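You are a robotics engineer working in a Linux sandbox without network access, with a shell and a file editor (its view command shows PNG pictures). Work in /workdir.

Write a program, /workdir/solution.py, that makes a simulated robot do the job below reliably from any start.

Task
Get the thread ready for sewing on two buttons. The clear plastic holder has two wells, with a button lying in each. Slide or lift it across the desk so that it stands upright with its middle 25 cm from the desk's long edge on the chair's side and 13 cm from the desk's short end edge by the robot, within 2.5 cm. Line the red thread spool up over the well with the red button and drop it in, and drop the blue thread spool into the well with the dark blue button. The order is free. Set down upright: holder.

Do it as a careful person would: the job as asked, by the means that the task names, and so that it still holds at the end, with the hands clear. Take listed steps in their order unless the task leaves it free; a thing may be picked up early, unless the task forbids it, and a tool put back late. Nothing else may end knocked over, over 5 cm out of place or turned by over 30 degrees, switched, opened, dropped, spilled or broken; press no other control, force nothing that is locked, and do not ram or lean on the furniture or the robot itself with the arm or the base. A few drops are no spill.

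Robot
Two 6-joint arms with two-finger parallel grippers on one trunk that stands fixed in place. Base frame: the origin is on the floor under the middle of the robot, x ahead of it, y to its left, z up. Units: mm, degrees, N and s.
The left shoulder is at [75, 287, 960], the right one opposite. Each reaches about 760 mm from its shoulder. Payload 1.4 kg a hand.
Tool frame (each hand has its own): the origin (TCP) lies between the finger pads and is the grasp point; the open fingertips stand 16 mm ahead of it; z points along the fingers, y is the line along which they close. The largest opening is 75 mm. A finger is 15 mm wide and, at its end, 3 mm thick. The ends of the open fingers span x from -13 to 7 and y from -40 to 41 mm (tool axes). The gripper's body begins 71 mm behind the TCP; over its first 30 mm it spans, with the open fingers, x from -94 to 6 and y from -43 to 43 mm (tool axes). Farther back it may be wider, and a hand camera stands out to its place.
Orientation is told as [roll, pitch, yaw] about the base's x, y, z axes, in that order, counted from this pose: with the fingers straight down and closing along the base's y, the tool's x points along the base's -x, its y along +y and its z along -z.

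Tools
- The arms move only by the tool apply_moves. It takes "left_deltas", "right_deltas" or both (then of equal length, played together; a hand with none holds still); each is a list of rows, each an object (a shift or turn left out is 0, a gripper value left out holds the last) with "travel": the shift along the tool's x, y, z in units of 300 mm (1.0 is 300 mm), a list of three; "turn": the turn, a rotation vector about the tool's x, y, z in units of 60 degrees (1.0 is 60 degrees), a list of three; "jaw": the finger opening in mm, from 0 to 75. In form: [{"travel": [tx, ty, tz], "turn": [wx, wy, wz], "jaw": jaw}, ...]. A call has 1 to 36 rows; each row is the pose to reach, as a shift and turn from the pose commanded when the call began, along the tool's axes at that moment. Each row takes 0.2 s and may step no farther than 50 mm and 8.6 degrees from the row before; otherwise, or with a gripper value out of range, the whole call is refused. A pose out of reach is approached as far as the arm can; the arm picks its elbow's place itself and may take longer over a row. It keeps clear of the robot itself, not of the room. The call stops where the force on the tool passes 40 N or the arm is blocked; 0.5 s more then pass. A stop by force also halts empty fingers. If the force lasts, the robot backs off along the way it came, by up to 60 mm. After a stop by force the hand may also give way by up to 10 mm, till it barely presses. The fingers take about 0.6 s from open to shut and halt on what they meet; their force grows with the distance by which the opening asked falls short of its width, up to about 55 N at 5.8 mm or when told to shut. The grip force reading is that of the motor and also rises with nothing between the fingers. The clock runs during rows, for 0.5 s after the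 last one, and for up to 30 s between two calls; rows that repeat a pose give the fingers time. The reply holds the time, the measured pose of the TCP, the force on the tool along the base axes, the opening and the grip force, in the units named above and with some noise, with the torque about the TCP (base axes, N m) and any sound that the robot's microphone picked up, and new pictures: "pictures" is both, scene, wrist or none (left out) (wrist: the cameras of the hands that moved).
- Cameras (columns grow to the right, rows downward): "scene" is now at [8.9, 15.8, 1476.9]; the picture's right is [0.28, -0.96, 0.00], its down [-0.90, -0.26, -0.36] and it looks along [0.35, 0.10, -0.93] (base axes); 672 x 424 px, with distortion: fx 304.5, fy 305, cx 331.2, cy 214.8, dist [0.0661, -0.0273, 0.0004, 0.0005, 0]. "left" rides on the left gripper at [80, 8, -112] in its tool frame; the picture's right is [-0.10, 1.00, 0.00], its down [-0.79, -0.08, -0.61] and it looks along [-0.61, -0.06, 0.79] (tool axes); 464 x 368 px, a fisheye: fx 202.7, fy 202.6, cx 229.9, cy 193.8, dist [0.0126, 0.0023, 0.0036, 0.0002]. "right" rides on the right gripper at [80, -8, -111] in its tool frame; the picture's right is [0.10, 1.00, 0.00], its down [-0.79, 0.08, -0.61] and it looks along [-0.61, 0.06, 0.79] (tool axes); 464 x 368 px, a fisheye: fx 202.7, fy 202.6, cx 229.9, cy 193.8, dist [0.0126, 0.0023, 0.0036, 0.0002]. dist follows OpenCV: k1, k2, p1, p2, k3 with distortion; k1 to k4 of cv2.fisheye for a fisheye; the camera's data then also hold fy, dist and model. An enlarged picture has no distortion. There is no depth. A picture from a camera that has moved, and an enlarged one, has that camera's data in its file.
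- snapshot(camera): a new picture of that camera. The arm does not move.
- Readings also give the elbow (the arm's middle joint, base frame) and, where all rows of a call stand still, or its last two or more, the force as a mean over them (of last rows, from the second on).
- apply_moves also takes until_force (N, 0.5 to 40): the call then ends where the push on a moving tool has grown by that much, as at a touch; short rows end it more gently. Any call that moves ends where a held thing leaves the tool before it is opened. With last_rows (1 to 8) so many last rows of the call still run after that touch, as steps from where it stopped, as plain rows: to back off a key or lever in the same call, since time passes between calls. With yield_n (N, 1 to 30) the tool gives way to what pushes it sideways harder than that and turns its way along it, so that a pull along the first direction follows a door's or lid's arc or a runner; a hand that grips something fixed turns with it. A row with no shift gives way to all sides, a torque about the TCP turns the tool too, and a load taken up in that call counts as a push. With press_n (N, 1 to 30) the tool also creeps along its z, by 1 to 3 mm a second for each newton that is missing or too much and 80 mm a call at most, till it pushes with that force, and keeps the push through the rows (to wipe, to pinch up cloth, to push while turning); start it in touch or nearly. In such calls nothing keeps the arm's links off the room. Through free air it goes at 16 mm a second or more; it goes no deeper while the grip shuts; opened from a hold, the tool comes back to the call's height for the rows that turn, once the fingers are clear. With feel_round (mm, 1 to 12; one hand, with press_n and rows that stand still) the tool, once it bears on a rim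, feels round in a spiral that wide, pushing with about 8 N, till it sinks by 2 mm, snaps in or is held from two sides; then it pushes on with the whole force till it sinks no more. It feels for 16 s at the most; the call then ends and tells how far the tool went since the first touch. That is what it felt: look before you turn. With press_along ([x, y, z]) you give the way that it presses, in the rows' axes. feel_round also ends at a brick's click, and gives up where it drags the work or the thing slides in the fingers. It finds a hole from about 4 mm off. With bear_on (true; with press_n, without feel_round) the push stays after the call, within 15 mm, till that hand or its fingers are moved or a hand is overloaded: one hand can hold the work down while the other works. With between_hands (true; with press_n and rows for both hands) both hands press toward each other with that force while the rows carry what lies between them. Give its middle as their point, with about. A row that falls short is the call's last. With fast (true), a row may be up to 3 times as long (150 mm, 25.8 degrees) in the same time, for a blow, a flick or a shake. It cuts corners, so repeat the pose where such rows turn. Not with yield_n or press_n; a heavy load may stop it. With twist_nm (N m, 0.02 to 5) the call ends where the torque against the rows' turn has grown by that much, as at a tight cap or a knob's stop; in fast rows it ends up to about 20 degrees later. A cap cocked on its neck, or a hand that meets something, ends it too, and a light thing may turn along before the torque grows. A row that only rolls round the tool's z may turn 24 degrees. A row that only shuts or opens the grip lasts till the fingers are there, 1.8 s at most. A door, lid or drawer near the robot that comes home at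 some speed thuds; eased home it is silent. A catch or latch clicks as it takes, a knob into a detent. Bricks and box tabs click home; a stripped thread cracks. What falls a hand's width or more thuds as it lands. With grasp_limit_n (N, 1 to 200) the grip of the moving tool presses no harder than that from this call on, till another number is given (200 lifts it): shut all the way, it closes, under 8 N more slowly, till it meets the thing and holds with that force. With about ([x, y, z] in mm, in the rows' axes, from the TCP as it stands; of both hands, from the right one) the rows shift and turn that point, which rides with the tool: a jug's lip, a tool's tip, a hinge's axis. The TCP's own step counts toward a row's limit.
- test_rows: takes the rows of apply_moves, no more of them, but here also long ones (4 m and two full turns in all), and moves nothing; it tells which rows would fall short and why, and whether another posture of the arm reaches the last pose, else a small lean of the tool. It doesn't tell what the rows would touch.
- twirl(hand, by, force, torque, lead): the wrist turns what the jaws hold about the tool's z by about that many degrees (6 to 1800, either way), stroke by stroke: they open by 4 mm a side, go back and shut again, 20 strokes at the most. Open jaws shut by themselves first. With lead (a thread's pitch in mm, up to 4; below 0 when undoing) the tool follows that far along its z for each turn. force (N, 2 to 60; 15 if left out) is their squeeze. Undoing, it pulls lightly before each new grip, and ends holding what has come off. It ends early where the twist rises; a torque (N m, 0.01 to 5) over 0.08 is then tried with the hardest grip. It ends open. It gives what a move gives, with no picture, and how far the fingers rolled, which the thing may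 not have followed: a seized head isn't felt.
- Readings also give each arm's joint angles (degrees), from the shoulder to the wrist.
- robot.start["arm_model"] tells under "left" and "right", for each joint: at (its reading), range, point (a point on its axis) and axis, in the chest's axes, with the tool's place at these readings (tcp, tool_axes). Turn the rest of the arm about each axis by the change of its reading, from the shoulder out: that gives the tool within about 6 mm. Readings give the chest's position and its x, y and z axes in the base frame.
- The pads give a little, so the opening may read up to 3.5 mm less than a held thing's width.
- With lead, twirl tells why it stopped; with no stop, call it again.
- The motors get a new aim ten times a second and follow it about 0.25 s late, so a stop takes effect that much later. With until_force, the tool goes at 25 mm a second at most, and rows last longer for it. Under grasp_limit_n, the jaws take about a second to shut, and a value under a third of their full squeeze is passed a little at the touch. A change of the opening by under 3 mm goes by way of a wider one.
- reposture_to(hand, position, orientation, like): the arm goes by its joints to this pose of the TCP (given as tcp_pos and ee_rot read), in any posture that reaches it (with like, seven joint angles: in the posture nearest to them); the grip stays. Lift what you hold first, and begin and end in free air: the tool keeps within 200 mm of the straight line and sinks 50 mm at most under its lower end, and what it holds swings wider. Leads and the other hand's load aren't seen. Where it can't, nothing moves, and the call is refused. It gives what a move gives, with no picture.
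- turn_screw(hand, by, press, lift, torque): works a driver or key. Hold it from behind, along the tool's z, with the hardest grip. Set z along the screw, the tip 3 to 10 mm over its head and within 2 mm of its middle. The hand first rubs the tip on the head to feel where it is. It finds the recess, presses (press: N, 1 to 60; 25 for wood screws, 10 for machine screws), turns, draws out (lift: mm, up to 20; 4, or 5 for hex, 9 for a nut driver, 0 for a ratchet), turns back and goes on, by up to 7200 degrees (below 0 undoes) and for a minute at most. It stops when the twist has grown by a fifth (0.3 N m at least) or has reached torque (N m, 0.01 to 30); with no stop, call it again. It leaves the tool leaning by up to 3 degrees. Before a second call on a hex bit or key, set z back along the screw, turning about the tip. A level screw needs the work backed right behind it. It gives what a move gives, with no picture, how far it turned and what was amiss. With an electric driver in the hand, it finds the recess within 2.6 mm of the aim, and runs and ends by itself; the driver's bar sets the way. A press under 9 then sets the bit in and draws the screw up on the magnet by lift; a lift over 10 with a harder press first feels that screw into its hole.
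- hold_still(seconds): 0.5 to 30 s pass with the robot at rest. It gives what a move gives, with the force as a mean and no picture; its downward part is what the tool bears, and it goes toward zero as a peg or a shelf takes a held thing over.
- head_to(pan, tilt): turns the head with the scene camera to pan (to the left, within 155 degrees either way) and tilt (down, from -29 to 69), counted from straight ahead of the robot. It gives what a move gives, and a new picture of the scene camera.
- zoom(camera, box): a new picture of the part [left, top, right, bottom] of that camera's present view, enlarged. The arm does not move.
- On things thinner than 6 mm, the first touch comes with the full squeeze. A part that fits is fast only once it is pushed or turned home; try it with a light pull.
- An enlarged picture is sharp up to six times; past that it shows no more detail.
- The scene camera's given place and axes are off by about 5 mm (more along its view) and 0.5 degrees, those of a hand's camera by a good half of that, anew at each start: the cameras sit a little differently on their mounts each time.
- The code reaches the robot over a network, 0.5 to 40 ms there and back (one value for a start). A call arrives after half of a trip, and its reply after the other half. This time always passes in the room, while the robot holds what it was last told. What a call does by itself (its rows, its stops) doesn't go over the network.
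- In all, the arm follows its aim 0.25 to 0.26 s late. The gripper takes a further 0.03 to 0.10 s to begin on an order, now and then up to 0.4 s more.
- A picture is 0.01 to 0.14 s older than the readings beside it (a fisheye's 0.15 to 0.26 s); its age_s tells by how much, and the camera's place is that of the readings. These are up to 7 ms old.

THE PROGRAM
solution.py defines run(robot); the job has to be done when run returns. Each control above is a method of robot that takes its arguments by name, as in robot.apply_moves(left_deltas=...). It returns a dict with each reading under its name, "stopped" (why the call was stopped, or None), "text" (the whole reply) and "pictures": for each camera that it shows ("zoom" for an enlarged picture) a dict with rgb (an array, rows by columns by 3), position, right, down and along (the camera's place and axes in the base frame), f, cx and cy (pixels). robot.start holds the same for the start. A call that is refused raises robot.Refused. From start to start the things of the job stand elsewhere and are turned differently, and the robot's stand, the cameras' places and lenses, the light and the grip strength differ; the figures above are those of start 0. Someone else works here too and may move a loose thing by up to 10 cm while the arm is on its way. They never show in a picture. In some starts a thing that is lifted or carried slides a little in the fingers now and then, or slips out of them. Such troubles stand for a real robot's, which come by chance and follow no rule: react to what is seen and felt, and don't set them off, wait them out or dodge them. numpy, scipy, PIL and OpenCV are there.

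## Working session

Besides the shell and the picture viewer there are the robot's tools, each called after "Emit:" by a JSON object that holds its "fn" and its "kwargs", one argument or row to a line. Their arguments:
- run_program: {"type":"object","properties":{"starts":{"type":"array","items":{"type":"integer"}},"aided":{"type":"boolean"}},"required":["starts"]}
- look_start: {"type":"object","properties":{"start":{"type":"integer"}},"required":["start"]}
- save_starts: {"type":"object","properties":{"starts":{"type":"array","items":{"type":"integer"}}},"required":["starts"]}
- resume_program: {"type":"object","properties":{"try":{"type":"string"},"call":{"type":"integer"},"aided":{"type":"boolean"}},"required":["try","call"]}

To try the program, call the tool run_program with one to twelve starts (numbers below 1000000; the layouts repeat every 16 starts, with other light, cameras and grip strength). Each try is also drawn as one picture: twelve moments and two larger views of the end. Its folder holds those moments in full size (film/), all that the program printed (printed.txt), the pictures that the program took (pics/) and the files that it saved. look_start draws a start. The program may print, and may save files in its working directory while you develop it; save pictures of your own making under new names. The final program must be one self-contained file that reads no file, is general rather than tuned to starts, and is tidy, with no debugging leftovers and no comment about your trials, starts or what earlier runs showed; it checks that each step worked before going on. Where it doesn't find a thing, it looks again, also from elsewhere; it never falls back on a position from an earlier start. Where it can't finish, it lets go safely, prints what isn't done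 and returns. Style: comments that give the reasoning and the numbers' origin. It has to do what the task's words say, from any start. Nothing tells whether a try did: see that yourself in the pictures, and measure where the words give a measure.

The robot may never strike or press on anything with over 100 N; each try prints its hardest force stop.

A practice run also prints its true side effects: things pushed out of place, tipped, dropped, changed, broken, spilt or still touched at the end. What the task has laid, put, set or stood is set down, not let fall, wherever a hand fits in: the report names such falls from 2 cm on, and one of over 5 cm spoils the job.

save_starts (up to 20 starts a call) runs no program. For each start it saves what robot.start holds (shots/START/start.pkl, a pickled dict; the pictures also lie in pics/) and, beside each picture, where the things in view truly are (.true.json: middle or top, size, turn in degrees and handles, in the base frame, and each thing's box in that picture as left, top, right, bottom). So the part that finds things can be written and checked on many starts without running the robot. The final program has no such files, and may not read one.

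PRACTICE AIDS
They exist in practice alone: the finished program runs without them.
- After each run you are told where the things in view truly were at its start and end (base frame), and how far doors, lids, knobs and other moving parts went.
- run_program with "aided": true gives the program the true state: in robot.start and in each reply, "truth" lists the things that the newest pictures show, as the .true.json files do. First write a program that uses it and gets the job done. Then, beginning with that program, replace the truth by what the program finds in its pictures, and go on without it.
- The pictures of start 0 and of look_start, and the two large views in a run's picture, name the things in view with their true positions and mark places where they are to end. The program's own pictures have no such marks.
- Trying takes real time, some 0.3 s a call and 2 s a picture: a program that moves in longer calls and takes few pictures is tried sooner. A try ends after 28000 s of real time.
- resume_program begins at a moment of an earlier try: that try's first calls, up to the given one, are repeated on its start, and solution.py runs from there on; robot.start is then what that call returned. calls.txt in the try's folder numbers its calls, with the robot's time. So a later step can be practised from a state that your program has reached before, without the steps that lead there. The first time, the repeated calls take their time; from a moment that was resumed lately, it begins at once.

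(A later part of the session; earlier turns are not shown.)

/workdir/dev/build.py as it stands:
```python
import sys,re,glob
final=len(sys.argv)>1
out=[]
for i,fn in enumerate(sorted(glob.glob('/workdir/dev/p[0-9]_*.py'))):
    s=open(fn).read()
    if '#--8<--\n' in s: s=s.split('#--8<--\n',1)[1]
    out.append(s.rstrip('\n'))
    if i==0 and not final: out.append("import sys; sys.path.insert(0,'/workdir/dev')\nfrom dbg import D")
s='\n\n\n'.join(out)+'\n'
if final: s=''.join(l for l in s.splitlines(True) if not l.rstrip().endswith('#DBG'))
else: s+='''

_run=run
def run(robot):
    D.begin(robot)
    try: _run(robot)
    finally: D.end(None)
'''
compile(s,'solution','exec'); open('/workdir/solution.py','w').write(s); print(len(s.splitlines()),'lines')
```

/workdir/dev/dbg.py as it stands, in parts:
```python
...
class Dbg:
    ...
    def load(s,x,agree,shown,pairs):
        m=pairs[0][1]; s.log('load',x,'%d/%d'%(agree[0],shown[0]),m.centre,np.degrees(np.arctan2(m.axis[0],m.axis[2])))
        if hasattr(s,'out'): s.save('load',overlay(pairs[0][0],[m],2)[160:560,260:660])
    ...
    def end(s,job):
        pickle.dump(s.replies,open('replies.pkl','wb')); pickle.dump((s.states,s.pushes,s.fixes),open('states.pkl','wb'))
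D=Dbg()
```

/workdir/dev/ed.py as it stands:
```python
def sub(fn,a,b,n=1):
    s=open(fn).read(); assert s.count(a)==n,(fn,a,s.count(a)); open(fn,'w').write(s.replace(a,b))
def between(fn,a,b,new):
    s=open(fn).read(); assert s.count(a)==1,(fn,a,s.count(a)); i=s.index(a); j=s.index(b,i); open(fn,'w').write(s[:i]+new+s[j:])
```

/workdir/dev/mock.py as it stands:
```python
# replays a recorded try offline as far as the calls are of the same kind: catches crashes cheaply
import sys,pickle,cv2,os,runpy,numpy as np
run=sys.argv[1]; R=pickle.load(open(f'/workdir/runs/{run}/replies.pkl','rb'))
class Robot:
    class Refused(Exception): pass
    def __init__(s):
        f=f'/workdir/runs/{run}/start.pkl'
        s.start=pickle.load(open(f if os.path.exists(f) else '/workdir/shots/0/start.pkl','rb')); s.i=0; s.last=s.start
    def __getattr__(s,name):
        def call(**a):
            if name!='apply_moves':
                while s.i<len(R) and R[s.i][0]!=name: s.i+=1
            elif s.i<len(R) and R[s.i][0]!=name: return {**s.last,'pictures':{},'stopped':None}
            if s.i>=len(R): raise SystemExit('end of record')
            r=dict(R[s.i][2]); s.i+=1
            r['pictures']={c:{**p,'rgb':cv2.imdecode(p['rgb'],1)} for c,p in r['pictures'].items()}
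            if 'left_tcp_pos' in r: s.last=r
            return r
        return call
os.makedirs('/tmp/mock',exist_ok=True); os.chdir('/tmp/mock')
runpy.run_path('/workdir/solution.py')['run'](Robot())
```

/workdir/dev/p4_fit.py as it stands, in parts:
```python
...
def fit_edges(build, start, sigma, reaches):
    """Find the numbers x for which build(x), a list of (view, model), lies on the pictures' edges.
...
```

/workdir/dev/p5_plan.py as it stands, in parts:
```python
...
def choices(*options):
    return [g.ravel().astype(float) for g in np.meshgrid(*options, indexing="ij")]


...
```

```bash
cd /workdir/dev && cat > /tmp/e.py <<'E'
import sys; sys.path.insert(0,'/workdir/dev')
from ed import *
between('p6_arm.py','''        x, agree, shown = fit_edges(build, np.zeros(5), [2, 0.7''','''        D.load(x''','''        fits = [fit_edges(build, np.zeros(5), [2, 0.7, 2, 3, 2], (4, 3, 3))]
        if fits[0][1][0] < 0.8 * fits[0][2][0]:
            fits += [fit_edges(build, [*(slide * self.spool.axis), swing, 0], [8, 1, 8, 15, 2], (12, 8, 5, 3, 3))
                     for slide, swing in zip(*choices((0, 10, 20, -8), (0, -25, 25)))]
        # It takes a clearly better fit to believe in a slide: the holder's rim may pass for an end.
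        x, agree, shown = max(fits, key=lambda fit: fit[1][0] - 0.6 * fit[2][0] + 3.5 * (fit is fits[0]))
''')
E
python3 /tmp/e.py; python3 t10.py 009_start0 009_start7 | cut -c1-80 | head -9; python3 mock.py 009_start0 2>&1 | tail -3; rm -f SHOTS; python3 build.py
```

```text
009_start0 first 53 load [-0.3  0.2  0.5  0.1  0.7] 24/24 [1.1 0.2 8.6] 58.50
56 load [ 2.8 -0.2  4.9 -0.4  0.8] 26/28 [ 3.9  0.  13.4] 58.13
58 load [ 0.  -0.2 -0.2 -0.2  1. ] 25/26 [ 4.  -0.2 13.3] 57.90
62 load [-0.1  0.   0.  -0.3  1.1] 26/27 [ 3.8 -0.2 13.3] 57.58
009_start0 first 86 load [-2.2  0.2 -0.2  0.6 -2. ] 38/38 [-4.9  0.2 10.1] 60.24
89 load [ 0.8 -0.3  0.  -0.5  0.1] 19/33 [-4.  -0.1 10.1] 59.78
91 load [-0.1 -0.4 -0.4 -0.  -0.1] 20/31 [-4.2 -0.5  9.8] 59.78
96 load [-0.1 -0.   0.1 -0.1 -0.3] 19/32 [-4.3 -0.5  9.9] 59.64
009_start7 first 79 load [ 0.4 -0.4  0.3  0.1  0.6] 24/25 [-1.  -0.4 10.4] 65.97
end of record
1716 lines
```

Emit:
{"fn": "run_program", "kwargs": {
  "starts": [1,3,4,5,8,9],
  "aided": true
}}

```text
start 1: the program ran to its end; ended at 180 s after 101 calls; force stops 0; side effects: none; picture: runs/013_start1/film.png
truly, at the start (base frame, mm): case holder middle [603.0, -138.0, 787.0], turned -45.0 degrees; sewing desk right end top [474.0, 163.0, 735.0], turned -45.0 degrees; thread spool middle [460.0, 177.0, 750.0], turned -60.0 degrees; case holder first cell top [582.0, -117.0, 739.0], turned -45.0 degrees; thread spool middle [552.0, 85.0, 750.0], turned -60.0 degrees
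truly, at the end (base frame, mm): case holder middle [427.0, 42.0, 787.0], turned -46.0 degrees; sewing desk right end top [474.0, 163.0, 735.0], turned -45.0 degrees; thread spool middle [421.0, 63.0, 770.0], turned 21.0 degrees; case holder first cell top [406.0, 63.0, 739.0], turned -46.0 degrees; thread spool middle [448.0, 35.0, 770.0], turned 125.0 degrees; case holder second cell top [447.0, 21.0, 739.0], turned -46.0 degrees; handwheel middle [653.0, 335.0, 957.0], turned to -0.0 degrees (shut 0.0, open 360.0); bobbin winder latch middle [672.0, 354.0, 1027.0], slid to 0.0 (shut 0.0, open 7.0); bobbin winder shaft middle [691.0, 373.0, 1023.0], turned to -0.0 degrees (shut 0.0, open 360.0); sewing machine power switch middle [641.0, 360.0, 821.0], slid to -0.0 (shut 0.0, open 10.0); speed slider middle [704.0, 471.0, 814.0], slid to 0.0 (shut 0.0, open 58.0)
truly, parts that move: handwheel turns from 0 (shut) to 360 (open) degrees: -0 at the start, -0 to -0 on the way, -0 at the end; bobbin winder latch slides from 0 (shut) to 7 (open) mm: 0 at the start, 0 to 0 on the way, 0 at the end; bobbin winder shaft turns from 0 (shut) to 360 (open) degrees: -0 at the start, -0 to -0 on the way, -0 at the end; sewing machine power switch slides from 0 (shut) to 10 (open) mm: -0 at the start, -0 to -0 on the way, -0 at the end; speed slider slides from 0 (shut) to 58 (open) mm: 0 at the start, 0 to 0 on the way, 0 at the end; dot stitch key slides from 0 (shut) to 2 (open) mm: -0 at the start, -0 to -0 on the way, -0 at the end; button stitch key slides from 0 (shut) to 2 (open) mm: -0 at the start, -0 to -0 on the way, -0 at the end; cross stitch key slides from 0 (shut) to 2 (open) mm: -0 at the start, -0 to -0 on the way, -0 at the end
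Done.

start 3: the program ran to its end; ended at 286 s after 152 calls; force stops 0; side effects: none; picture: runs/013_start3/film.png
truly, at the start (base frame, mm): case holder middle [521.0, -193.0, 787.0], turned -45.0 degrees; sewing desk right end top [509.0, 127.0, 735.0], turned -45.0 degrees; thread spool middle [495.0, 142.0, 750.0], turned -60.0 degrees; case holder first cell top [500.0, -172.0, 739.0], turned -45.0 degrees; thread spool middle [587.0, 50.0, 750.0], turned -60.0 degrees; case holder second cell top [542.0, -214.0, 739.0], turned -45.0 degrees; handwheel middle [688.0, 300.0, 957.0], turned to -0.0 degrees (shut 0.0, open 360.0); bobbin winder latch middle [708.0, 319.0, 1027.0], slid to 0.0 (shut 0.0, open 7.0); bobbin winder shaft middle [726.0, 338.0, 1023.0], turned to -0.0 degrees (shut 0.0, open 360.0); sewing machine power switch middle [677.0, 325.0, 821.0], slid to -0.0 (shut 0.0, open 10.0)
truly, at the end (base frame, mm): case holder middle [457.0, 6.0, 787.0], turned -44.0 degrees; sewing desk right end top [509.0, 127.0, 735.0], turned -45.0 degrees; thread spool middle [437.0, 24.0, 774.0], turned 30.0 degrees; case holder first cell top [436.0, 27.0, 739.0], turned -44.0 degrees; thread spool middle [465.0, -18.0, 771.0], turned -17.0 degrees; case holder second cell top [478.0, -14.0, 739.0], turned -44.0 degrees; handwheel middle [688.0, 300.0, 957.0], turned to -0.0 degrees (shut 0.0, open 360.0); bobbin winder latch middle [708.0, 319.0, 1027.0], slid to 0.0 (shut 0.0, open 7.0); bobbin winder shaft middle [726.0, 338.0, 1023.0], turned to -0.0 degrees (shut 0.0, open 360.0); sewing machine power switch middle [677.0, 325.0, 821.0], slid to -0.0 (shut 0.0, open 10.0)
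truly, parts that move: handwheel turns from 0 (shut) to 360 (open) degrees: -0 at the start, -0 to -0 on the way, -0 at the end; bobbin winder latch slides from 0 (shut) to 7 (open) mm: 0 at the start, 0 to 0 on the way, 0 at the end; bobbin winder shaft turns from 0 (shut) to 360 (open) degrees: -0 at the start, -0 to -0 on the way, -0 at the end; sewing machine power switch slides from 0 (shut) to 10 (open) mm: -0 at the start, -0 to -0 on the way, -0 at the end; dot stitch key slides from 0 (shut) to 2 (open) mm: -0 at the start, -0 to -0 on the way, -0 at the end; button stitch key slides from 0 (shut) to 2 (open) mm: -0 at the start, -0 to -0 on the way, -0 at the end; cross stitch key slides from 0 (shut) to 2 (open) mm: -0 at the start, -0 to -0 on the way, -0 at the end; speed slider slides from 0 (shut) to 58 (open) mm: 0 at the start, 0 to 0 on the way, 0 at the end
Done.

start 4: the program ran to its end; ended at 254 s after 133 calls; force stops 0; side effects: none; picture: runs/013_start4/film.png
truly, at the start (base frame, mm): case holder middle [605.0, -45.0, 787.0], turned -45.0 degrees; sewing desk right end top [544.0, 163.0, 735.0], turned -45.0 degrees; thread spool middle [530.0, 177.0, 750.0], turned -60.0 degrees; case holder first cell top [584.0, -24.0, 739.0], turned -45.0 degrees; thread spool middle [622.0, 85.0, 750.0], turned -60.0 degrees; coat button middle [626.0, -66.0, 741.0], turned -45.0 degrees; coat button middle [584.0, -24.0, 741.0], turned -45.0 degrees; embroidery hoop middle [798.0, -283.0, 739.0], turned 55.0 degrees
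truly, at the end (base frame, mm): case holder middle [490.0, 39.0, 787.0], turned -45.0 degrees; sewing desk right end top [544.0, 163.0, 735.0], turned -45.0 degrees; thread spool middle [459.0, 61.0, 770.0], turned 15.0 degrees; case holder first cell top [469.0, 60.0, 739.0], turned -45.0 degrees; thread spool middle [499.0, 13.0, 771.0], turned 51.0 degrees; case holder second cell top [511.0, 18.0, 739.0], turned -45.0 degrees; handwheel middle [724.0, 335.0, 957.0], turned to -0.0 degrees (shut 0.0, open 360.0); bobbin winder latch middle [743.0, 354.0, 1027.0], slid to 0.0 (shut 0.0, open 7.0); bobbin winder shaft middle [762.0, 373.0, 1023.0], turned to -0.0 degrees (shut 0.0, open 360.0)
truly, parts that move: handwheel turns from 0 (shut) to 360 (open) degrees: -0 at the start, -0 to -0 on the way, -0 at the end; bobbin winder latch slides from 0 (shut) to 7 (open) mm: 0 at the start, 0 to 0 on the way, 0 at the end; bobbin winder shaft turns from 0 (shut) to 360 (open) degrees: -0 at the start, -0 to -0 on the way, -0 at the end; dot stitch key slides from 0 (shut) to 2 (open) mm: -0 at the start, -0 to -0 on the way, -0 at the end; sewing machine power switch slides from 0 (shut) to 10 (open) mm: -0 at the start, -0 to -0 on the way, -0 at the end; speed slider slides from 0 (shut) to 58 (open) mm: 0 at the start, 0 to 0 on the way, 0 at the end
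Done.

start 5: the program ran to its end; ended at 175 s after 98 calls; force stops 0; side effects: none; picture: runs/013_start5/film.png
truly, at the start (base frame, mm): case holder middle [617.0, -165.0, 787.0], turned -45.0 degrees; sewing desk right end top [474.0, 163.0, 735.0], turned -45.0 degrees; thread spool middle [460.0, 177.0, 750.0], turned -60.0 degrees; case holder first cell top [596.0, -144.0, 739.0], turned -45.0 degrees; thread spool middle [552.0, 85.0, 750.0], turned -60.0 degrees; case holder second cell top [638.0, -186.0, 739.0], turned -45.0 degrees; handwheel middle [653.0, 335.0, 957.0], turned to -0.0 degrees (shut 0.0, open 360.0); bobbin winder latch middle [672.0, 354.0, 1027.0], slid to 0.0 (shut 0.0, open 7.0); bobbin winder shaft middle [691.0, 373.0, 1023.0], turned to -0.0 degrees (shut 0.0, open 360.0); sewing machine power switch middle [641.0, 360.0, 821.0], slid to -0.0 (shut 0.0, open 10.0); coat button middle [596.0, -144.0, 741.0], turned -45.0 degrees
truly, at the end (base frame, mm): case holder middle [423.0, 39.0, 787.0], turned -45.0 degrees; sewing desk right end top [474.0, 163.0, 735.0], turned -45.0 degrees; thread spool middle [413.0, 64.0, 771.0], turned 38.0 degrees; case holder first cell top [402.0, 59.0, 739.0], turned -45.0 degrees; thread spool middle [451.0, 9.0, 771.0], turned 94.0 degrees; case holder second cell top [444.0, 18.0, 739.0], turned -45.0 degrees; handwheel middle [653.0, 335.0, 957.0], turned to -0.0 degrees (shut 0.0, open 360.0); bobbin winder latch middle [672.0, 354.0, 1027.0], slid to 0.0 (shut 0.0, open 7.0); bobbin winder shaft middle [691.0, 373.0, 1023.0], turned to -0.0 degrees (shut 0.0, open 360.0); sewing machine power switch middle [641.0, 360.0, 821.0], slid to -0.0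 (shut 0.0, open 10.0); speed slider middle [704.0, 471.0, 814.0], slid to 0.0 (shut 0.0, open 58.0)
truly, parts that move: handwheel turns from 0 (shut) to 360 (open) degrees: -0 at the start, -0 to -0 on the way, -0 at the end; bobbin winder latch slides from 0 (shut) to 7 (open) mm: 0 at the start, 0 to 0 on the way, 0 at the end; bobbin winder shaft turns from 0 (shut) to 360 (open) degrees: -0 at the start, -0 to -0 on the way, -0 at the end; sewing machine power switch slides from 0 (shut) to 10 (open) mm: -0 at the start, -0 to -0 on the way, -0 at the end; speed slider slides from 0 (shut) to 58 (open) mm: 0 at the start, 0 to 0 on the way, 0 at the end; dot stitch key slides from 0 (shut) to 2 (open) mm: -0 at the start, -0 to -0 on the way, -0 at the end; button stitch key slides from 0 (shut) to 2 (open) mm: -0 at the start, -0 to -0 on the way, -0 at the end; cross stitch key slides from 0 (shut) to 2 (open) mm: -0 at the start, -0 to -0 on the way, -0 at the end
Done.

start 8: the program ran to its end; ended at 267 s after 143 calls; force stops 0; side effects: none; picture: runs/013_start8/film.png
truly, at the start (base frame, mm): case holder middle [633.0, -235.0, 787.0], turned -45.0 degrees; sewing desk right end top [509.0, 127.0, 735.0], turned -45.0 degrees; thread spool middle [495.0, 141.0, 750.0], turned -60.0 degrees; case holder first cell top [612.0, -215.0, 739.0], turned -45.0 degrees; thread spool middle [587.0, 49.0, 750.0], turned -60.0 degrees; handwheel middle [688.0, 299.0, 957.0], turned to -0.0 degrees (shut 0.0, open 360.0); bobbin winder latch middle [708.0, 319.0, 1027.0], slid to 0.0 (shut 0.0, open 7.0); bobbin winder shaft middle [726.0, 337.0, 1023.0], turned to -0.0 degrees (shut 0.0, open 360.0); sewing machine power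 switch middle [677.0, 325.0, 821.0], slid to -0.0 (shut 0.0, open 10.0)
truly, at the end (base frame, mm): case holder middle [460.0, 11.0, 787.0], turned -45.0 degrees; sewing desk right end top [509.0, 127.0, 735.0], turned -45.0 degrees; thread spool middle [442.0, 42.0, 771.0], turned 4.0 degrees; case holder first cell top [439.0, 31.0, 739.0], turned -45.0 degrees; thread spool middle [474.0, -8.0, 769.0], turned 35.0 degrees; case holder second cell top [481.0, -10.0, 739.0], turned -45.0 degrees; handwheel middle [688.0, 299.0, 957.0], turned to -0.0 degrees (shut 0.0, open 360.0); bobbin winder latch middle [708.0, 319.0, 1027.0], slid to 0.0 (shut 0.0, open 7.0); dot stitch key middle [685.0, 373.0, 854.0], slid to -0.0 (shut 0.0, open 2.0); bobbin winder shaft middle [726.0, 337.0, 1023.0], turned to -0.0 degrees (shut 0.0, open 360.0); sewing machine power switch middle [677.0, 325.0, 821.0], slid to -0.0 (shut 0.0, open 10.0)
truly, parts that move: handwheel turns from 0 (shut) to 360 (open) degrees: -0 at the start, -0 to -0 on the way, -0 at the end; bobbin winder latch slides from 0 (shut) to 7 (open) mm: 0 at the start, 0 to 0 on the way, 0 at the end; bobbin winder shaft turns from 0 (shut) to 360 (open) degrees: -0 at the start, -0 to -0 on the way, -0 at the end; sewing machine power switch slides from 0 (shut) to 10 (open) mm: -0 at the start, -0 to -0 on the way, -0 at the end; dot stitch key slides from 0 (shut) to 2 (open) mm: -0 at the start, -0 to -0 on the way, -0 at the end; button stitch key slides from 0 (shut) to 2 (open) mm: -0 at the start, -0 to -0 on the way, -0 at the end; cross stitch key slides from 0 (shut) to 2 (open) mm: -0 at the start, -0 to -0 on the way, -0 at the end; speed slider slides from 0 (shut) to 58 (open) mm: 0 at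 the start, 0 to 0 on the way, 0 at the end
Done.

start 9: the program ran to its end; ended at 166 s after 97 calls; force stops 0; side effects: none; picture: runs/013_start9/film.png
truly, at the start (base frame, mm): case holder middle [566.0, -101.0, 787.0], turned -45.0 degrees; sewing desk right end top [509.0, 127.0, 735.0], turned -45.0 degrees; thread spool middle [495.0, 141.0, 750.0], turned -60.0 degrees; case holder first cell top [546.0, -80.0, 739.0], turned -45.0 degrees; thread spool middle [587.0, 49.0, 750.0], turned -60.0 degrees; coat button middle [546.0, -80.0, 741.0], turned -45.0 degrees
truly, at the end (base frame, mm): case holder middle [462.0, 3.0, 787.0], turned -45.0 degrees; sewing desk right end top [509.0, 127.0, 735.0], turned -45.0 degrees; thread spool middle [444.0, 40.0, 771.0], turned 50.0 degrees; case holder first cell top [441.0, 24.0, 739.0], turned -45.0 degrees; thread spool middle [488.0, -8.0, 770.0], turned -102.0 degrees; case holder second cell top [483.0, -17.0, 739.0], turned -45.0 degrees; handwheel middle [688.0, 299.0, 957.0], turned to -0.0 degrees (shut 0.0, open 360.0); bobbin winder latch middle [708.0, 319.0, 1027.0], slid to 0.0 (shut 0.0, open 7.0); bobbin winder shaft middle [726.0, 337.0, 1023.0], turned to -0.0 degrees (shut 0.0, open 360.0); sewing machine power switch middle [677.0, 325.0, 821.0], slid to -0.0 (shut 0.0, open 10.0)
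truly, parts that move: handwheel turns from 0 (shut) to 360 (open) degrees: -0 at the start, -0 to -0 on the way, -0 at the end; bobbin winder latch slides from 0 (shut) to 7 (open) mm: 0 at the start, 0 to 0 on the way, 0 at the end; sewing machine power switch slides from 0 (shut) to 10 (open) mm: -0 at the start, -0 to -0 on the way, -0 at the end; bobbin winder shaft turns from 0 (shut) to 360 (open) degrees: -0 at the start, -0 to -0 on the way, -0 at the end; dot stitch key slides from 0 (shut) to 2 (open) mm: -0 at the start, -0 to -0 on the way, -0 at the end; button stitch key slides from 0 (shut) to 2 (open) mm: -0 at the start, -0 to -0 on the way, -0 at the end; cross stitch key slides from 0 (shut) to 2 (open) mm: -0 at the start, -0 to -0 on the way, -0 at the end; speed slider slides from 0 (shut) to 58 (open) mm: 0 at the start, 0 to 0 on the way, 0 at the end
Done.
```

```bash
cd /workdir/dev && cat > sumr.sh <<'E'
for r in "$@"; do echo "== $r"; grep -E "TROUBLE|STOP|TEXT|touch|miss|width|set down" /workdir/runs/$r/dbg.txt | sed -E 's/^ *([0-9]+) +[0-9.]+ /\1 /; s/release miss/rel/; s/ +/ /g' | cut -c1-130 | paste -sd'|' | fold -w 2000; done
E
bash sumr.sh 013_start{1,3,4,5,8,9}; ls ../runs/013_start1 | head -5; grep -c . ../runs/013_start1/printed.txt
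```

```text
== 013_start1
18 miss [-0.6 0.5 0.7] False|19 pinch width 2.50 35.50|31 touch right height 6.60|31 set down [ 1.4 -1.1 7. ] 2.50|48 miss [-2.6 -0.5 -0.7] False|49 spool width 28.80 34.10|61 rel [ 0.2 -0.1 0.1] 2.87 False|78 miss [ 0.2 -0.6 -2.5] False|79 spool width 29.60 33.60|94 rel [-1.8 0.6 1.3] 1.23 False
== 013_start3
16 miss [0.2 0.9 3.4] False|17 pinch width 2.60 35.50|27 touch right height 5.40|27 set down [-1.1 -1.5 5.9] 2.60|44 miss [1.2 2.3 3.8] False|45 pinch width 2.70 35.00|53 touch right height -0.20|53 set down [-1.9 -1.8 0.3] 2.70|71 miss [-2.1 -0.5 -0.2] False|72 spool width 29.20 34.40|84 rel [ 0.1 -0.5 -0.8] 0.52 False|103 miss [ 2.2 -1.1 0.9] False|104 spool width 56.50 33.80|114 touch left height -2.00|131 miss [ 0.2 -0.6 0.6] False|132 spool width 29.20 34.40|145 rel [-0.3 -1.4 2.8] 0.79 False
== 013_start4
18 miss [1.7 0. 0.8] False|19 pinch width 2.60 35.40|31 touch right height 10.60|31 set down [ 0.8 -2.2 11.3] 2.60|49 miss [-0.5 -0.2 -2.4] False|50 spool width 28.90 33.60|61 rel [ 0.9 1.2 -0.7] 0.85 False|62 TEXT [heard: thud]|79 miss [ 2.2 -0.9 -0.6] False|80 spool width 55.20 34.70|91 touch left height -1.90|112 touch left height 2.32|113 miss [ 0.6 -2.1 -3. ] True|114 spool width 29.00 34.30|126 rel [ 0.1 -0.2 1.9] 0.84 False
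== 013_start5
16 miss [ 0.7 0.7 -1.1] False|17 pinch width 2.60 35.10|30 touch right height -0.70|30 set down [ 0. 0. -0.3] 2.60|47 miss [1.4 0.6 0.2] False|48 spool width 28.60 33.70|60 rel [-0.2 -0.8 0.9] 0.37 False|77 miss [-2.4 0.9 -1.8] False|78 spool width 29.50 33.00|91 rel [ 1.5 -0.1 0.8] 2.16 False
== 013_start8
19 miss [-0.1 1.1 0. ] False|20 pinch width 2.60 51.10|35 touch right height 0.40|35 set down [2. 3.2 0.7] 2.60|52 miss [-1.9 -0. -1.7] False|53 spool width 29.10 30.50|66 rel [ 0.4 -1.6 2. ] 0.33 False|86 miss [ 0.5 0.1 -0.5] False|87 spool width 56.80 34.30|98 touch left height -2.90|121 touch left height 2.07|122 miss [ 0.5 0.7 -2.1] True|123 spool width 29.10 31.70|136 rel [ 1.8 -1. -0.2] 15.24 False
== 013_start9
16 miss [ 1.7 -0.9 1.8] False|17 pinch width 2.80 38.80|29 touch right height 0.90|29 set down [0.2 0.4 1.4] 2.80|46 miss [ 2.9 -0.6 -1.1] False|47 spool width 28.90 34.00|59 rel [0.9 1.5 1. ] 0.21 False|77 miss [-2.5 1.2 -1.8] False|78 spool width 29.10 34.00|90 rel [ 2.2 -0.5 -0.9] 1.01 False
calls.txt
d006_survey.jpg
d009_fix.jpg
d011_fix.jpg
d018_fix.jpg
1
```

Emit:
{"fn": "run_program", "kwargs": {
  "starts": [10,11,12,13,14,15],
  "aided": true
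}}

```text
start 10: the program ran to its end; ended at 172 s after 97 calls; force stops 0; side effects: none; picture: runs/014_start10/film.png
truly, at the start (base frame, mm): case holder middle [545.0, -149.0, 787.0], turned -45.0 degrees; sewing desk right end top [474.0, 163.0, 735.0], turned -45.0 degrees; thread spool middle [460.0, 177.0, 750.0], turned -60.0 degrees; case holder first cell top [524.0, -128.0, 739.0], turned -45.0 degrees; thread spool middle [552.0, 85.0, 750.0], turned -60.0 degrees; case holder second cell top [566.0, -170.0, 739.0], turned -45.0 degrees; handwheel middle [653.0, 335.0, 957.0], turned to -0.0 degrees (shut 0.0, open 360.0); bobbin winder latch middle [672.0, 355.0, 1027.0], slid to 0.0 (shut 0.0, open 7.0); bobbin winder shaft middle [691.0, 373.0, 1023.0], turned to -0.0 degrees (shut 0.0, open 360.0); sewing machine power switch middle [641.0, 360.0, 821.0], slid to -0.0 (shut 0.0, open 10.0)
truly, at the end (base frame, mm): case holder middle [427.0, 44.0, 787.0], turned -44.0 degrees; sewing desk right end top [474.0, 163.0, 735.0], turned -45.0 degrees; thread spool middle [404.0, 71.0, 769.0], turned 24.0 degrees; case holder first cell top [406.0, 64.0, 739.0], turned -44.0 degrees; thread spool middle [441.0, 10.0, 767.0], turned -130.0 degrees; case holder second cell top [448.0, 23.0, 739.0], turned -44.0 degrees; handwheel middle [653.0, 335.0, 957.0], turned to -0.0 degrees (shut 0.0, open 360.0); bobbin winder latch middle [672.0, 355.0, 1027.0], slid to 0.0 (shut 0.0, open 7.0); bobbin winder shaft middle [691.0, 373.0, 1023.0], turned to -0.0 degrees (shut 0.0, open 360.0); sewing machine power switch middle [641.0, 360.0, 821.0], slid to -0.0 (shut 0.0, open 10.0); speed slider middle [704.0, 472.0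, 814.0], slid to 0.0 (shut 0.0, open 58.0)
truly, parts that move: handwheel turns from 0 (shut) to 360 (open) degrees: -0 at the start, -0 to -0 on the way, -0 at the end; bobbin winder latch slides from 0 (shut) to 7 (open) mm: 0 at the start, 0 to 0 on the way, 0 at the end; bobbin winder shaft turns from 0 (shut) to 360 (open) degrees: -0 at the start, -0 to -0 on the way, -0 at the end; sewing machine power switch slides from 0 (shut) to 10 (open) mm: -0 at the start, -0 to -0 on the way, -0 at the end; speed slider slides from 0 (shut) to 58 (open) mm: 0 at the start, 0 to 0 on the way, 0 at the end; dot stitch key slides from 0 (shut) to 2 (open) mm: -0 at the start, -0 to -0 on the way, -0 at the end; button stitch key slides from 0 (shut) to 2 (open) mm: -0 at the start, -0 to -0 on the way, -0 at the end; cross stitch key slides from 0 (shut) to 2 (open) mm: -0 at the start, -0 to -0 on the way, -0 at the end
Done.

start 11: the program ran to its end; ended at 174 s after 102 calls; force stops 0; side effects: none; picture: runs/014_start11/film.png
truly, at the start (base frame, mm): case holder middle [432.0, -88.0, 787.0], turned -45.0 degrees; sewing desk right end top [509.0, 127.0, 735.0], turned -45.0 degrees; thread spool middle [495.0, 141.0, 750.0], turned -60.0 degrees; case holder first cell top [411.0, -68.0, 739.0], turned -45.0 degrees; thread spool middle [587.0, 49.0, 750.0], turned -60.0 degrees; case holder second cell top [453.0, -109.0, 739.0], turned -45.0 degrees; coat button middle [411.0, -68.0, 741.0], turned -45.0 degrees; coat button middle [453.0, -109.0, 741.0], turned -45.0 degrees
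truly, at the end (base frame, mm): case holder middle [459.0, 3.0, 787.0], turned -45.0 degrees; sewing desk right end top [509.0, 127.0, 735.0], turned -45.0 degrees; thread spool middle [432.0, 24.0, 771.0], turned 34.0 degrees; case holder first cell top [439.0, 24.0, 739.0], turned -45.0 degrees; thread spool middle [474.0, -29.0, 771.0], turned 72.0 degrees; case holder second cell top [480.0, -18.0, 739.0], turned -45.0 degrees
truly, parts that move: handwheel turns from 0 (shut) to 360 (open) degrees: -0 at the start, -0 to -0 on the way, -0 at the end; bobbin winder latch slides from 0 (shut) to 7 (open) mm: 0 at the start, 0 to 0 on the way, 0 at the end; bobbin winder shaft turns from 0 (shut) to 360 (open) degrees: -0 at the start, -0 to -0 on the way, -0 at the end; sewing machine power switch slides from 0 (shut) to 10 (open) mm: -0 at the start, -0 to -0 on the way, -0 at the end; dot stitch key slides from 0 (shut) to 2 (open) mm: -0 at the start, -0 to -0 on the way, -0 at the end; button stitch key slides from 0 (shut) to 2 (open) mm: -0 at the start, -0 to -0 on the way, -0 at the end; cross stitch key slides from 0 (shut) to 2 (open) mm: -0 at the start, -0 to -0 on the way, -0 at the end; speed slider slides from 0 (shut) to 58 (open) mm: 0 at the start, 0 to 0 on the way, 0 at the end
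Done.

start 12: the program ran to its end; ended at 177 s after 101 calls; force stops 0; side effects: none; picture: runs/014_start12/film.png
truly, at the start (base frame, mm): case holder middle [605.0, -63.0, 787.0], turned -45.0 degrees; sewing desk right end top [474.0, 163.0, 735.0], turned -45.0 degrees; thread spool middle [460.0, 177.0, 750.0], turned -60.0 degrees; case holder first cell top [584.0, -42.0, 739.0], turned -45.0 degrees; thread spool middle [552.0, 85.0, 750.0], turned -60.0 degrees; case holder second cell top [625.0, -84.0, 739.0], turned -45.0 degrees; coat button middle [584.0, -42.0, 741.0], turned -45.0 degrees
truly, at the end (base frame, mm): case holder middle [435.0, 38.0, 787.0], turned -46.0 degrees; sewing desk right end top [474.0, 163.0, 735.0], turned -45.0 degrees; thread spool middle [417.0, 65.0, 771.0], turned 38.0 degrees; case holder first cell top [414.0, 59.0, 739.0], turned -46.0 degrees; thread spool middle [461.0, 29.0, 771.0], turned 24.0 degrees; case holder second cell top [455.0, 17.0, 739.0], turned -46.0 degrees; handwheel middle [653.0, 335.0, 957.0], turned to -0.0 degrees (shut 0.0, open 360.0); bobbin winder latch middle [672.0, 354.0, 1027.0], slid to 0.0 (shut 0.0, open 7.0); bobbin winder shaft middle [691.0, 373.0, 1023.0], turned to -0.0 degrees (shut 0.0, open 360.0); sewing machine power switch middle [641.0, 360.0, 821.0], slid to -0.0 (shut 0.0, open 10.0); speed slider middle [704.0, 471.0, 814.0], slid to 0.0 (shut 0.0, open 58.0)
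truly, parts that move: handwheel turns from 0 (shut) to 360 (open) degrees: -0 at the start, -0 to -0 on the way, -0 at the end; bobbin winder latch slides from 0 (shut) to 7 (open) mm: 0 at the start, 0 to 0 on the way, 0 at the end; sewing machine power switch slides from 0 (shut) to 10 (open) mm: -0 at the start, -0 to -0 on the way, -0 at the end; bobbin winder shaft turns from 0 (shut) to 360 (open) degrees: -0 at the start, -0 to -0 on the way, -0 at the end; speed slider slides from 0 (shut) to 58 (open) mm: 0 at the start, 0 to 0 on the way, 0 at the end; dot stitch key slides from 0 (shut) to 2 (open) mm: -0 at the start, -0 to -0 on the way, -0 at the end; button stitch key slides from 0 (shut) to 2 (open) mm: -0 at the start, -0 to -0 on the way, -0 at the end; cross stitch key slides from 0 (shut) to 2 (open) mm: -0 at the start, -0 to -0 on the way, -0 at the end
Done.

start 13: the program ran to its end; ended at 270 s after 150 calls; force stops 0; side effects: none; picture: runs/014_start13/film.png
truly, at the start (base frame, mm): case holder middle [665.0, -251.0, 787.0], turned -45.0 degrees; sewing desk right end top [544.0, 92.0, 735.0], turned -45.0 degrees; thread spool middle [530.0, 106.0, 750.0], turned -60.0 degrees; case holder first cell top [644.0, -231.0, 739.0], turned -45.0 degrees; thread spool middle [622.0, 14.0, 750.0], turned -60.0 degrees; case holder second cell top [686.0, -272.0, 739.0], turned -45.0 degrees; handwheel middle [724.0, 264.0, 957.0], turned to -0.0 degrees (shut 0.0, open 360.0); bobbin winder latch middle [743.0, 284.0, 1027.0], slid to 0.0 (shut 0.0, open 7.0)
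truly, at the end (base frame, mm): case holder middle [495.0, -26.0, 787.0], turned -45.0 degrees; sewing desk right end top [544.0, 92.0, 735.0], turned -45.0 degrees; thread spool middle [461.0, -7.0, 771.0], turned 29.0 degrees; case holder first cell top [474.0, -5.0, 739.0], turned -45.0 degrees; thread spool middle [506.0, -41.0, 771.0], turned -115.0 degrees; case holder second cell top [516.0, -47.0, 739.0], turned -45.0 degrees; handwheel middle [724.0, 264.0, 957.0], turned to -0.0 degrees (shut 0.0, open 360.0); bobbin winder latch middle [743.0, 284.0, 1027.0], slid to 0.0 (shut 0.0, open 7.0)
truly, parts that move: handwheel turns from 0 (shut) to 360 (open) degrees: -0 at the start, -0 to -0 on the way, -0 at the end; bobbin winder latch slides from 0 (shut) to 7 (open) mm: 0 at the start, 0 to 0 on the way, 0 at the end; dot stitch key slides from 0 (shut) to 2 (open) mm: -0 at the start, -0 to -0 on the way, -0 at the end; sewing machine power switch slides from 0 (shut) to 10 (open) mm: -0 at the start, -0 to -0 on the way, -0 at the end; bobbin winder shaft turns from 0 (shut) to 360 (open) degrees: -0 at the start, -0 to -0 on the way, -0 at the end; speed slider slides from 0 (shut) to 58 (open) mm: 0 at the start, 0 to 0 on the way, 0 at the end; button stitch key slides from 0 (shut) to 2 (open) mm: -0 at the start, -0 to -0 on the way, -0 at the end
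Done.

start 14: the program ran to its end; ended at 182 s after 97 calls; force stops 0; side effects: none; picture: runs/014_start14/film.png
truly, at the start (base frame, mm): case holder middle [604.0, -113.0, 787.0], turned -45.0 degrees; sewing desk right end top [509.0, 127.0, 735.0], turned -45.0 degrees; thread spool middle [495.0, 142.0, 750.0], turned -60.0 degrees; case holder first cell top [583.0, -92.0, 739.0], turned -45.0 degrees; thread spool middle [587.0, 50.0, 750.0], turned -60.0 degrees; case holder second cell top [625.0, -134.0, 739.0], turned -45.0 degrees; coat button middle [583.0, -92.0, 741.0], turned -45.0 degrees
truly, at the end (base frame, mm): case holder middle [463.0, 6.0, 787.0], turned -45.0 degrees; sewing desk right end top [509.0, 127.0, 735.0], turned -45.0 degrees; thread spool middle [459.0, 28.0, 770.0], turned 35.0 degrees; case holder first cell top [442.0, 26.0, 739.0], turned -45.0 degrees; thread spool middle [479.0, -17.0, 771.0], turned 46.0 degrees; case holder second cell top [484.0, -15.0, 739.0], turned -45.0 degrees; handwheel middle [688.0, 300.0, 957.0], turned to -0.0 degrees (shut 0.0, open 360.0); bobbin winder latch middle [708.0, 319.0, 1027.0], slid to 0.0 (shut 0.0, open 7.0); bobbin winder shaft middle [726.0, 338.0, 1023.0], turned to -0.0 degrees (shut 0.0, open 360.0); sewing machine power switch middle [677.0, 325.0, 821.0], slid to -0.0 (shut 0.0, open 10.0)
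truly, parts that move: handwheel turns from 0 (shut) to 360 (open) degrees: -0 at the start, -0 to -0 on the way, -0 at the end; bobbin winder latch slides from 0 (shut) to 7 (open) mm: 0 at the start, 0 to 0 on the way, 0 at the end; sewing machine power switch slides from 0 (shut) to 10 (open) mm: -0 at the start, -0 to -0 on the way, -0 at the end; bobbin winder shaft turns from 0 (shut) to 360 (open) degrees: -0 at the start, -0 to -0 on the way, -0 at the end; dot stitch key slides from 0 (shut) to 2 (open) mm: -0 at the start, -0 to -0 on the way, -0 at the end; button stitch key slides from 0 (shut) to 2 (open) mm: -0 at the start, -0 to -0 on the way, -0 at the end; cross stitch key slides from 0 (shut) to 2 (open) mm: -0 at the start, -0 to -0 on the way, -0 at the end; speed slider slides from 0 (shut) to 58 (open) mm: 0 at the start, 0 to 0 on the way, 0 at the end
Done.

start 15: the program ran to its end; ended at 223 s after 109 calls; force stops 0; side effects: none; picture: runs/014_start15/film.png
truly, at the start (base frame, mm): case holder middle [377.0, -62.0, 787.0], turned -45.0 degrees; sewing desk right end top [474.0, 163.0, 735.0], turned -45.0 degrees; thread spool middle [460.0, 177.0, 750.0], turned -60.0 degrees; case holder first cell top [356.0, -41.0, 739.0], turned -45.0 degrees; thread spool middle [552.0, 85.0, 750.0], turned -60.0 degrees; case holder second cell top [398.0, -82.0, 739.0], turned -45.0 degrees; coat button middle [398.0, -82.0, 741.0], turned -45.0 degrees; coat button middle [356.0, -41.0, 741.0], turned -45.0 degrees; embroidery hoop middle [727.0, -283.0, 739.0], turned 55.0 degrees; handwheel middle [653.0, 335.0, 957.0], turned to -0.0 degrees (shut 0.0, open 360.0); bobbin middle [688.0, -26.0, 741.0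], turned -45.0 degrees; bobbin winder latch middle [672.0, 354.0, 1027.0], slid to 0.0 (shut 0.0, open 7.0); bobbin middle [665.0, 14.0, 741.0], turned -45.0 degrees; bobbin middle [728.0, -49.0, 741.0], turned -45.0 degrees
truly, at the end (base frame, mm): case holder middle [430.0, 32.0, 787.0], turned -45.0 degrees; sewing desk right end top [474.0, 163.0, 735.0], turned -45.0 degrees; thread spool middle [406.0, 37.0, 771.0], turned 60.0 degrees; case holder first cell top [409.0, 53.0, 739.0], turned -45.0 degrees; thread spool middle [454.0, 8.0, 774.0], turned -2.0 degrees; case holder second cell top [451.0, 11.0, 739.0], turned -45.0 degrees; handwheel middle [653.0, 335.0, 957.0], turned to -0.0 degrees (shut 0.0, open 360.0); bobbin winder latch middle [672.0, 354.0, 1027.0], slid to 0.0 (shut 0.0, open 7.0); bobbin winder shaft middle [691.0, 373.0, 1023.0], turned to -0.0 degrees (shut 0.0, open 360.0); sewing machine power switch middle [641.0, 360.0, 821.0], slid to -0.0 (shut 0.0, open 10.0); speed slider middle [704.0, 471.0, 814.0], slid to 0.0 (shut 0.0, open 58.0)
truly, parts that move: handwheel turns from 0 (shut) to 360 (open) degrees: -0 at the start, -0 to -0 on the way, -0 at the end; bobbin winder latch slides from 0 (shut) to 7 (open) mm: 0 at the start, 0 to 0 on the way, 0 at the end; bobbin winder shaft turns from 0 (shut) to 360 (open) degrees: -0 at the start, -0 to -0 on the way, -0 at the end; sewing machine power switch slides from 0 (shut) to 10 (open) mm: -0 at the start, -0 to -0 on the way, -0 at the end; speed slider slides from 0 (shut) to 58 (open) mm: 0 at the start, 0 to 0 on the way, 0 at the end; dot stitch key slides from 0 (shut) to 2 (open) mm: -0 at the start, -0 to -0 on the way, -0 at the end; button stitch key slides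 from 0 (shut) to 2 (open) mm: -0 at the start, -0 to -0 on the way, -0 at the end; cross stitch key slides from 0 (shut) to 2 (open) mm: -0 at the start, -0 to -0 on the way, -0 at the end
Done.
```

```bash
cd /workdir/dev && bash sumr.sh 014_start{10,11,12,13,14,15}; echo; for r in 013_start3 014_start12 014_start15; do echo == $r; grep -E "TRUTH|survey|path|set down" ../runs/$r/dbg.txt | head -9 | cut -c1-190; done
```

```text
== 014_start10
16 miss [0.6 0.1 1.5] False|17 pinch width 2.80 36.70|29 touch right height 2.00|29 set down [3. 2. 2.5] 2.80|46 miss [ 1.3 0.3 -2.5] False|47 spool width 29.20 35.50|59 rel [ 0.3 -1.8 -0.1] 0.32 False|76 miss [-3.1 0.4 -1. ] False|77 spool width 29.50 35.30|90 rel [ 1.3 -0.7 0.1] 0.56 False
== 014_start11
16 miss [ 0.8 -0.2 -0.2] False|17 pinch width 2.70 36.50|27 touch right height 0.70|27 set down [-1.1 -2.5 1. ] 2.70|44 miss [-1.4 -0.6 -0.3] False|45 spool width 29.10 35.70|57 rel [1.2 0.6 1. ] 0.51 False|74 miss [ 0.4 0.2 -1.6] False|75 spool width 29.40 30.80|89 rel [ 1. -0.6 1.3] 15.93 False
== 014_start12
15 miss [ 3. 0.8 -0.3] False|16 pinch width 2.50 51.30|30 touch right height -0.10|30 set down [0.6 0.3 0.3] 2.50|48 miss [-0.4 0.6 -0.2] False|49 spool width 28.70 31.00|60 rel [1. 0.2 2.9] 0.70 False|81 miss [-1.2 -0.5 0.1] False|82 spool width 29.10 29.90|94 rel [-1.6 0.3 2.7] 0.59 False
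== 014_start13
18 miss [ 1.3 -0.1 1.8] False|19 pinch width 2.70 34.50|37 touch right height 1.70|37 set down [0.8 1.3 2.2] 2.70|56 miss [ 0.8 1.4 -1.8] False|57 spool width 29.50 32.00|60 TROUBLE the place is out of the left arm's reach|75 rel [1.7 0.5 0.6] 0.22 False|96 miss [ 2.5 -0.8 0.5] False|97 spool width 57.10 32.90|108 touch left height -1.60|127 touch left height 7.41|128 miss [-2.2 0.4 -7.2] True|129 spool width 29.10 31.60|143 rel [-0. -0.7 1.2] 0.35 False
== 014_start14
15 miss [2. 1.4 2.1] False|16 pinch width 2.80 35.40|28 touch right height 4.50|28 set down [ 0.1 -0.1 4.8] 2.90|45 miss [-1.5 0.4 -0.1] False|46 spool width 28.90 33.30|58 rel [ 0.2 -0.2 -1.2] 1.12 False|76 miss [-0.6 1.4 0.3] False|77 spool width 29.70 34.10|90 rel [-1.1 2.9 0.6] 1.22 False
== 014_start15
27 miss [0.8 1.6 0.8] False|28 pinch width 2.70 35.00|37 touch right height 0.90|37 set down [-2.2 -2.4 1.4] 2.70|56 miss [ 1.8 -1.5 3.7] False|57 spool width 29.20 33.20|69 rel [-0.5 -0.2 -0.9] 0.76 False|70 TEXT [heard: thud]|88 miss [ 0.1 -0.9 0.5] False|89 spool width 29.30 33.20|102 rel [ 2.7 -1.4 4. ] 1.36 False

== 013_start3
  1   2.2 TRUTH case h[521, -193, 787] y-45.0 t0 thread[495, 142, 750] y-60.0 t90 thread[587, 50, 750] y-60.0 t90
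  6   5.2 survey desk [187.6  85.5] -44.95 holder [[437.6  31.6] -44.72] red side -1 buttons [red blue] loaded {} spools [[red [182.4 248.3] 69.18] [blue [312.5 247.8] 68.39]] clutter 459
  6   5.2 path [[456.4   0.9 735. ]]
 19  34.6 TRUTH case h[515, -194, 790] y-45.0 t2 thread[495, 142, 750] y-60.0 t90 thread[587, 50, 750] y-60.0 t90
 20  36.2 TRUTH case h[518, -193, 796] y-45.0 t1 thread[495, 142, 750] y-60.0 t90 thread[587, 50, 750] y-60.0 t90
 21  39.2 TRUTH case h[497, -132, 793] y-45.0 t1 thread[495, 142, 750] y-60.0 t90 thread[587, 50, 750] y-60.0 t90
 22  42.1 TRUTH case h[479, -68, 789] y-45.0 t2 thread[495, 142, 750] y-60.0 t90 thread[587, 50, 750] y-60.0 t90
 23  44.9 TRUTH case h[460, -4, 790] y-45.0 t3 thread[495, 142, 750] y-60.0 t90 thread[587, 50, 750] y-60.0 t90
 24  46.4 TRUTH case h[460, -4, 789] y-45.0 t2 thread[495, 142, 750] y-60.0 t90 thread[587, 50, 750] y-60.0 t90
== 014_start12
  1   3.4 TRUTH case h[605, -63, 787] y-45.0 t0 thread[460, 177, 750] y-60.0 t90 thread[552, 85, 750] y-60.0 t90
  6   7.8 survey desk [159.7 125.9] -44.78 holder [[445.9 181.5] -43.82] red side -1 buttons [red blue] loaded {} spools [[red [175.8 248.9] 69.15] [blue [305.5 248.2] 65.63]] clutter 378
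  6   7.8 path [[428.7  42.1 735. ]]
 16  33.2 TRUTH case h[605, -62, 787] y-45.0 t0 thread[460, 177, 750] y-60.0 t90 thread[552, 85, 750] y-60.0 t90
 18  36.0 TRUTH case h[600, -63, 789] y-45.0 t1 thread[460, 177, 750] y-60.0 t90 thread[552, 85, 750] y-60.0 t90
 19  37.5 TRUTH case h[600, -64, 793] y-45.0 t1 thread[460, 177, 750] y-60.0 t90 thread[552, 85, 750] y-60.0 t90
 20  39.0 TRUTH case h[600, -64, 794] y-45.0 t1 thread[460, 177, 750] y-60.0 t90 thread[552, 85, 750] y-60.0 t90
 21  39.9 TRUTH case h[603, -62, 797] y-45.0 t0 thread[460, 177, 750] y-60.0 t90 thread[552, 85, 750] y-60.0 t90
 22  42.9 TRUTH case h[543, -35, 789] y-45.0 t2 thread[460, 177, 750] y-60.0 t90 thread[552, 85, 750] y-60.0 t90
== 014_start15
  1   3.0 TRUTH case h[377, -62, 787] y-45.0 t0 thread[460, 177, 750] y-60.0 t90 thread[552, 85, 750] y-60.0 t90
  9   7.5 survey desk [153.7 126.3] -45.12 holder None red side None buttons [] loaded {} spools [[red [173.9 245.7] 68.33] [blue [301.9 245. ] 66.57]] clutter 0
 17  41.1 survey desk [152.6 125.4] -45.14 holder [[283.   21.2] 314.92] red side -1 buttons [red blue] loaded {} spools [[red [173.6 245.3] 68.60] [blue [301.6 244. ] 64.90]] clutter 426
 17  41.1 path [[421.   39.9 735. ]]
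 30  94.1 TRUTH case h[371, -66, 792] y-45.0 t2 thread[460, 177, 750] y-60.0 t90 thread[552, 85, 750] y-60.0 t90
 31  95.6 TRUTH case h[377, -62, 799] y-45.0 t0 thread[460, 177, 750] y-60.0 t90 thread[552, 85, 750] y-60.0 t90
 32  98.3 TRUTH case h[400, -18, 792] y-45.0 t1 thread[460, 177, 750] y-60.0 t90 thread[552, 85, 750] y-60.0 t90
 33 100.9 TRUTH case h[428, 31, 792] y-45.0 t1 thread[460, 177, 750] y-60.0 t90 thread[552, 85, 750] y-60.0 t90
 34 102.4 TRUTH case h[430, 32, 790] y-45.0 t1 thread[460, 177, 750] y-60.0 t90 thread[552, 85, 750] y-60.0 t90
```

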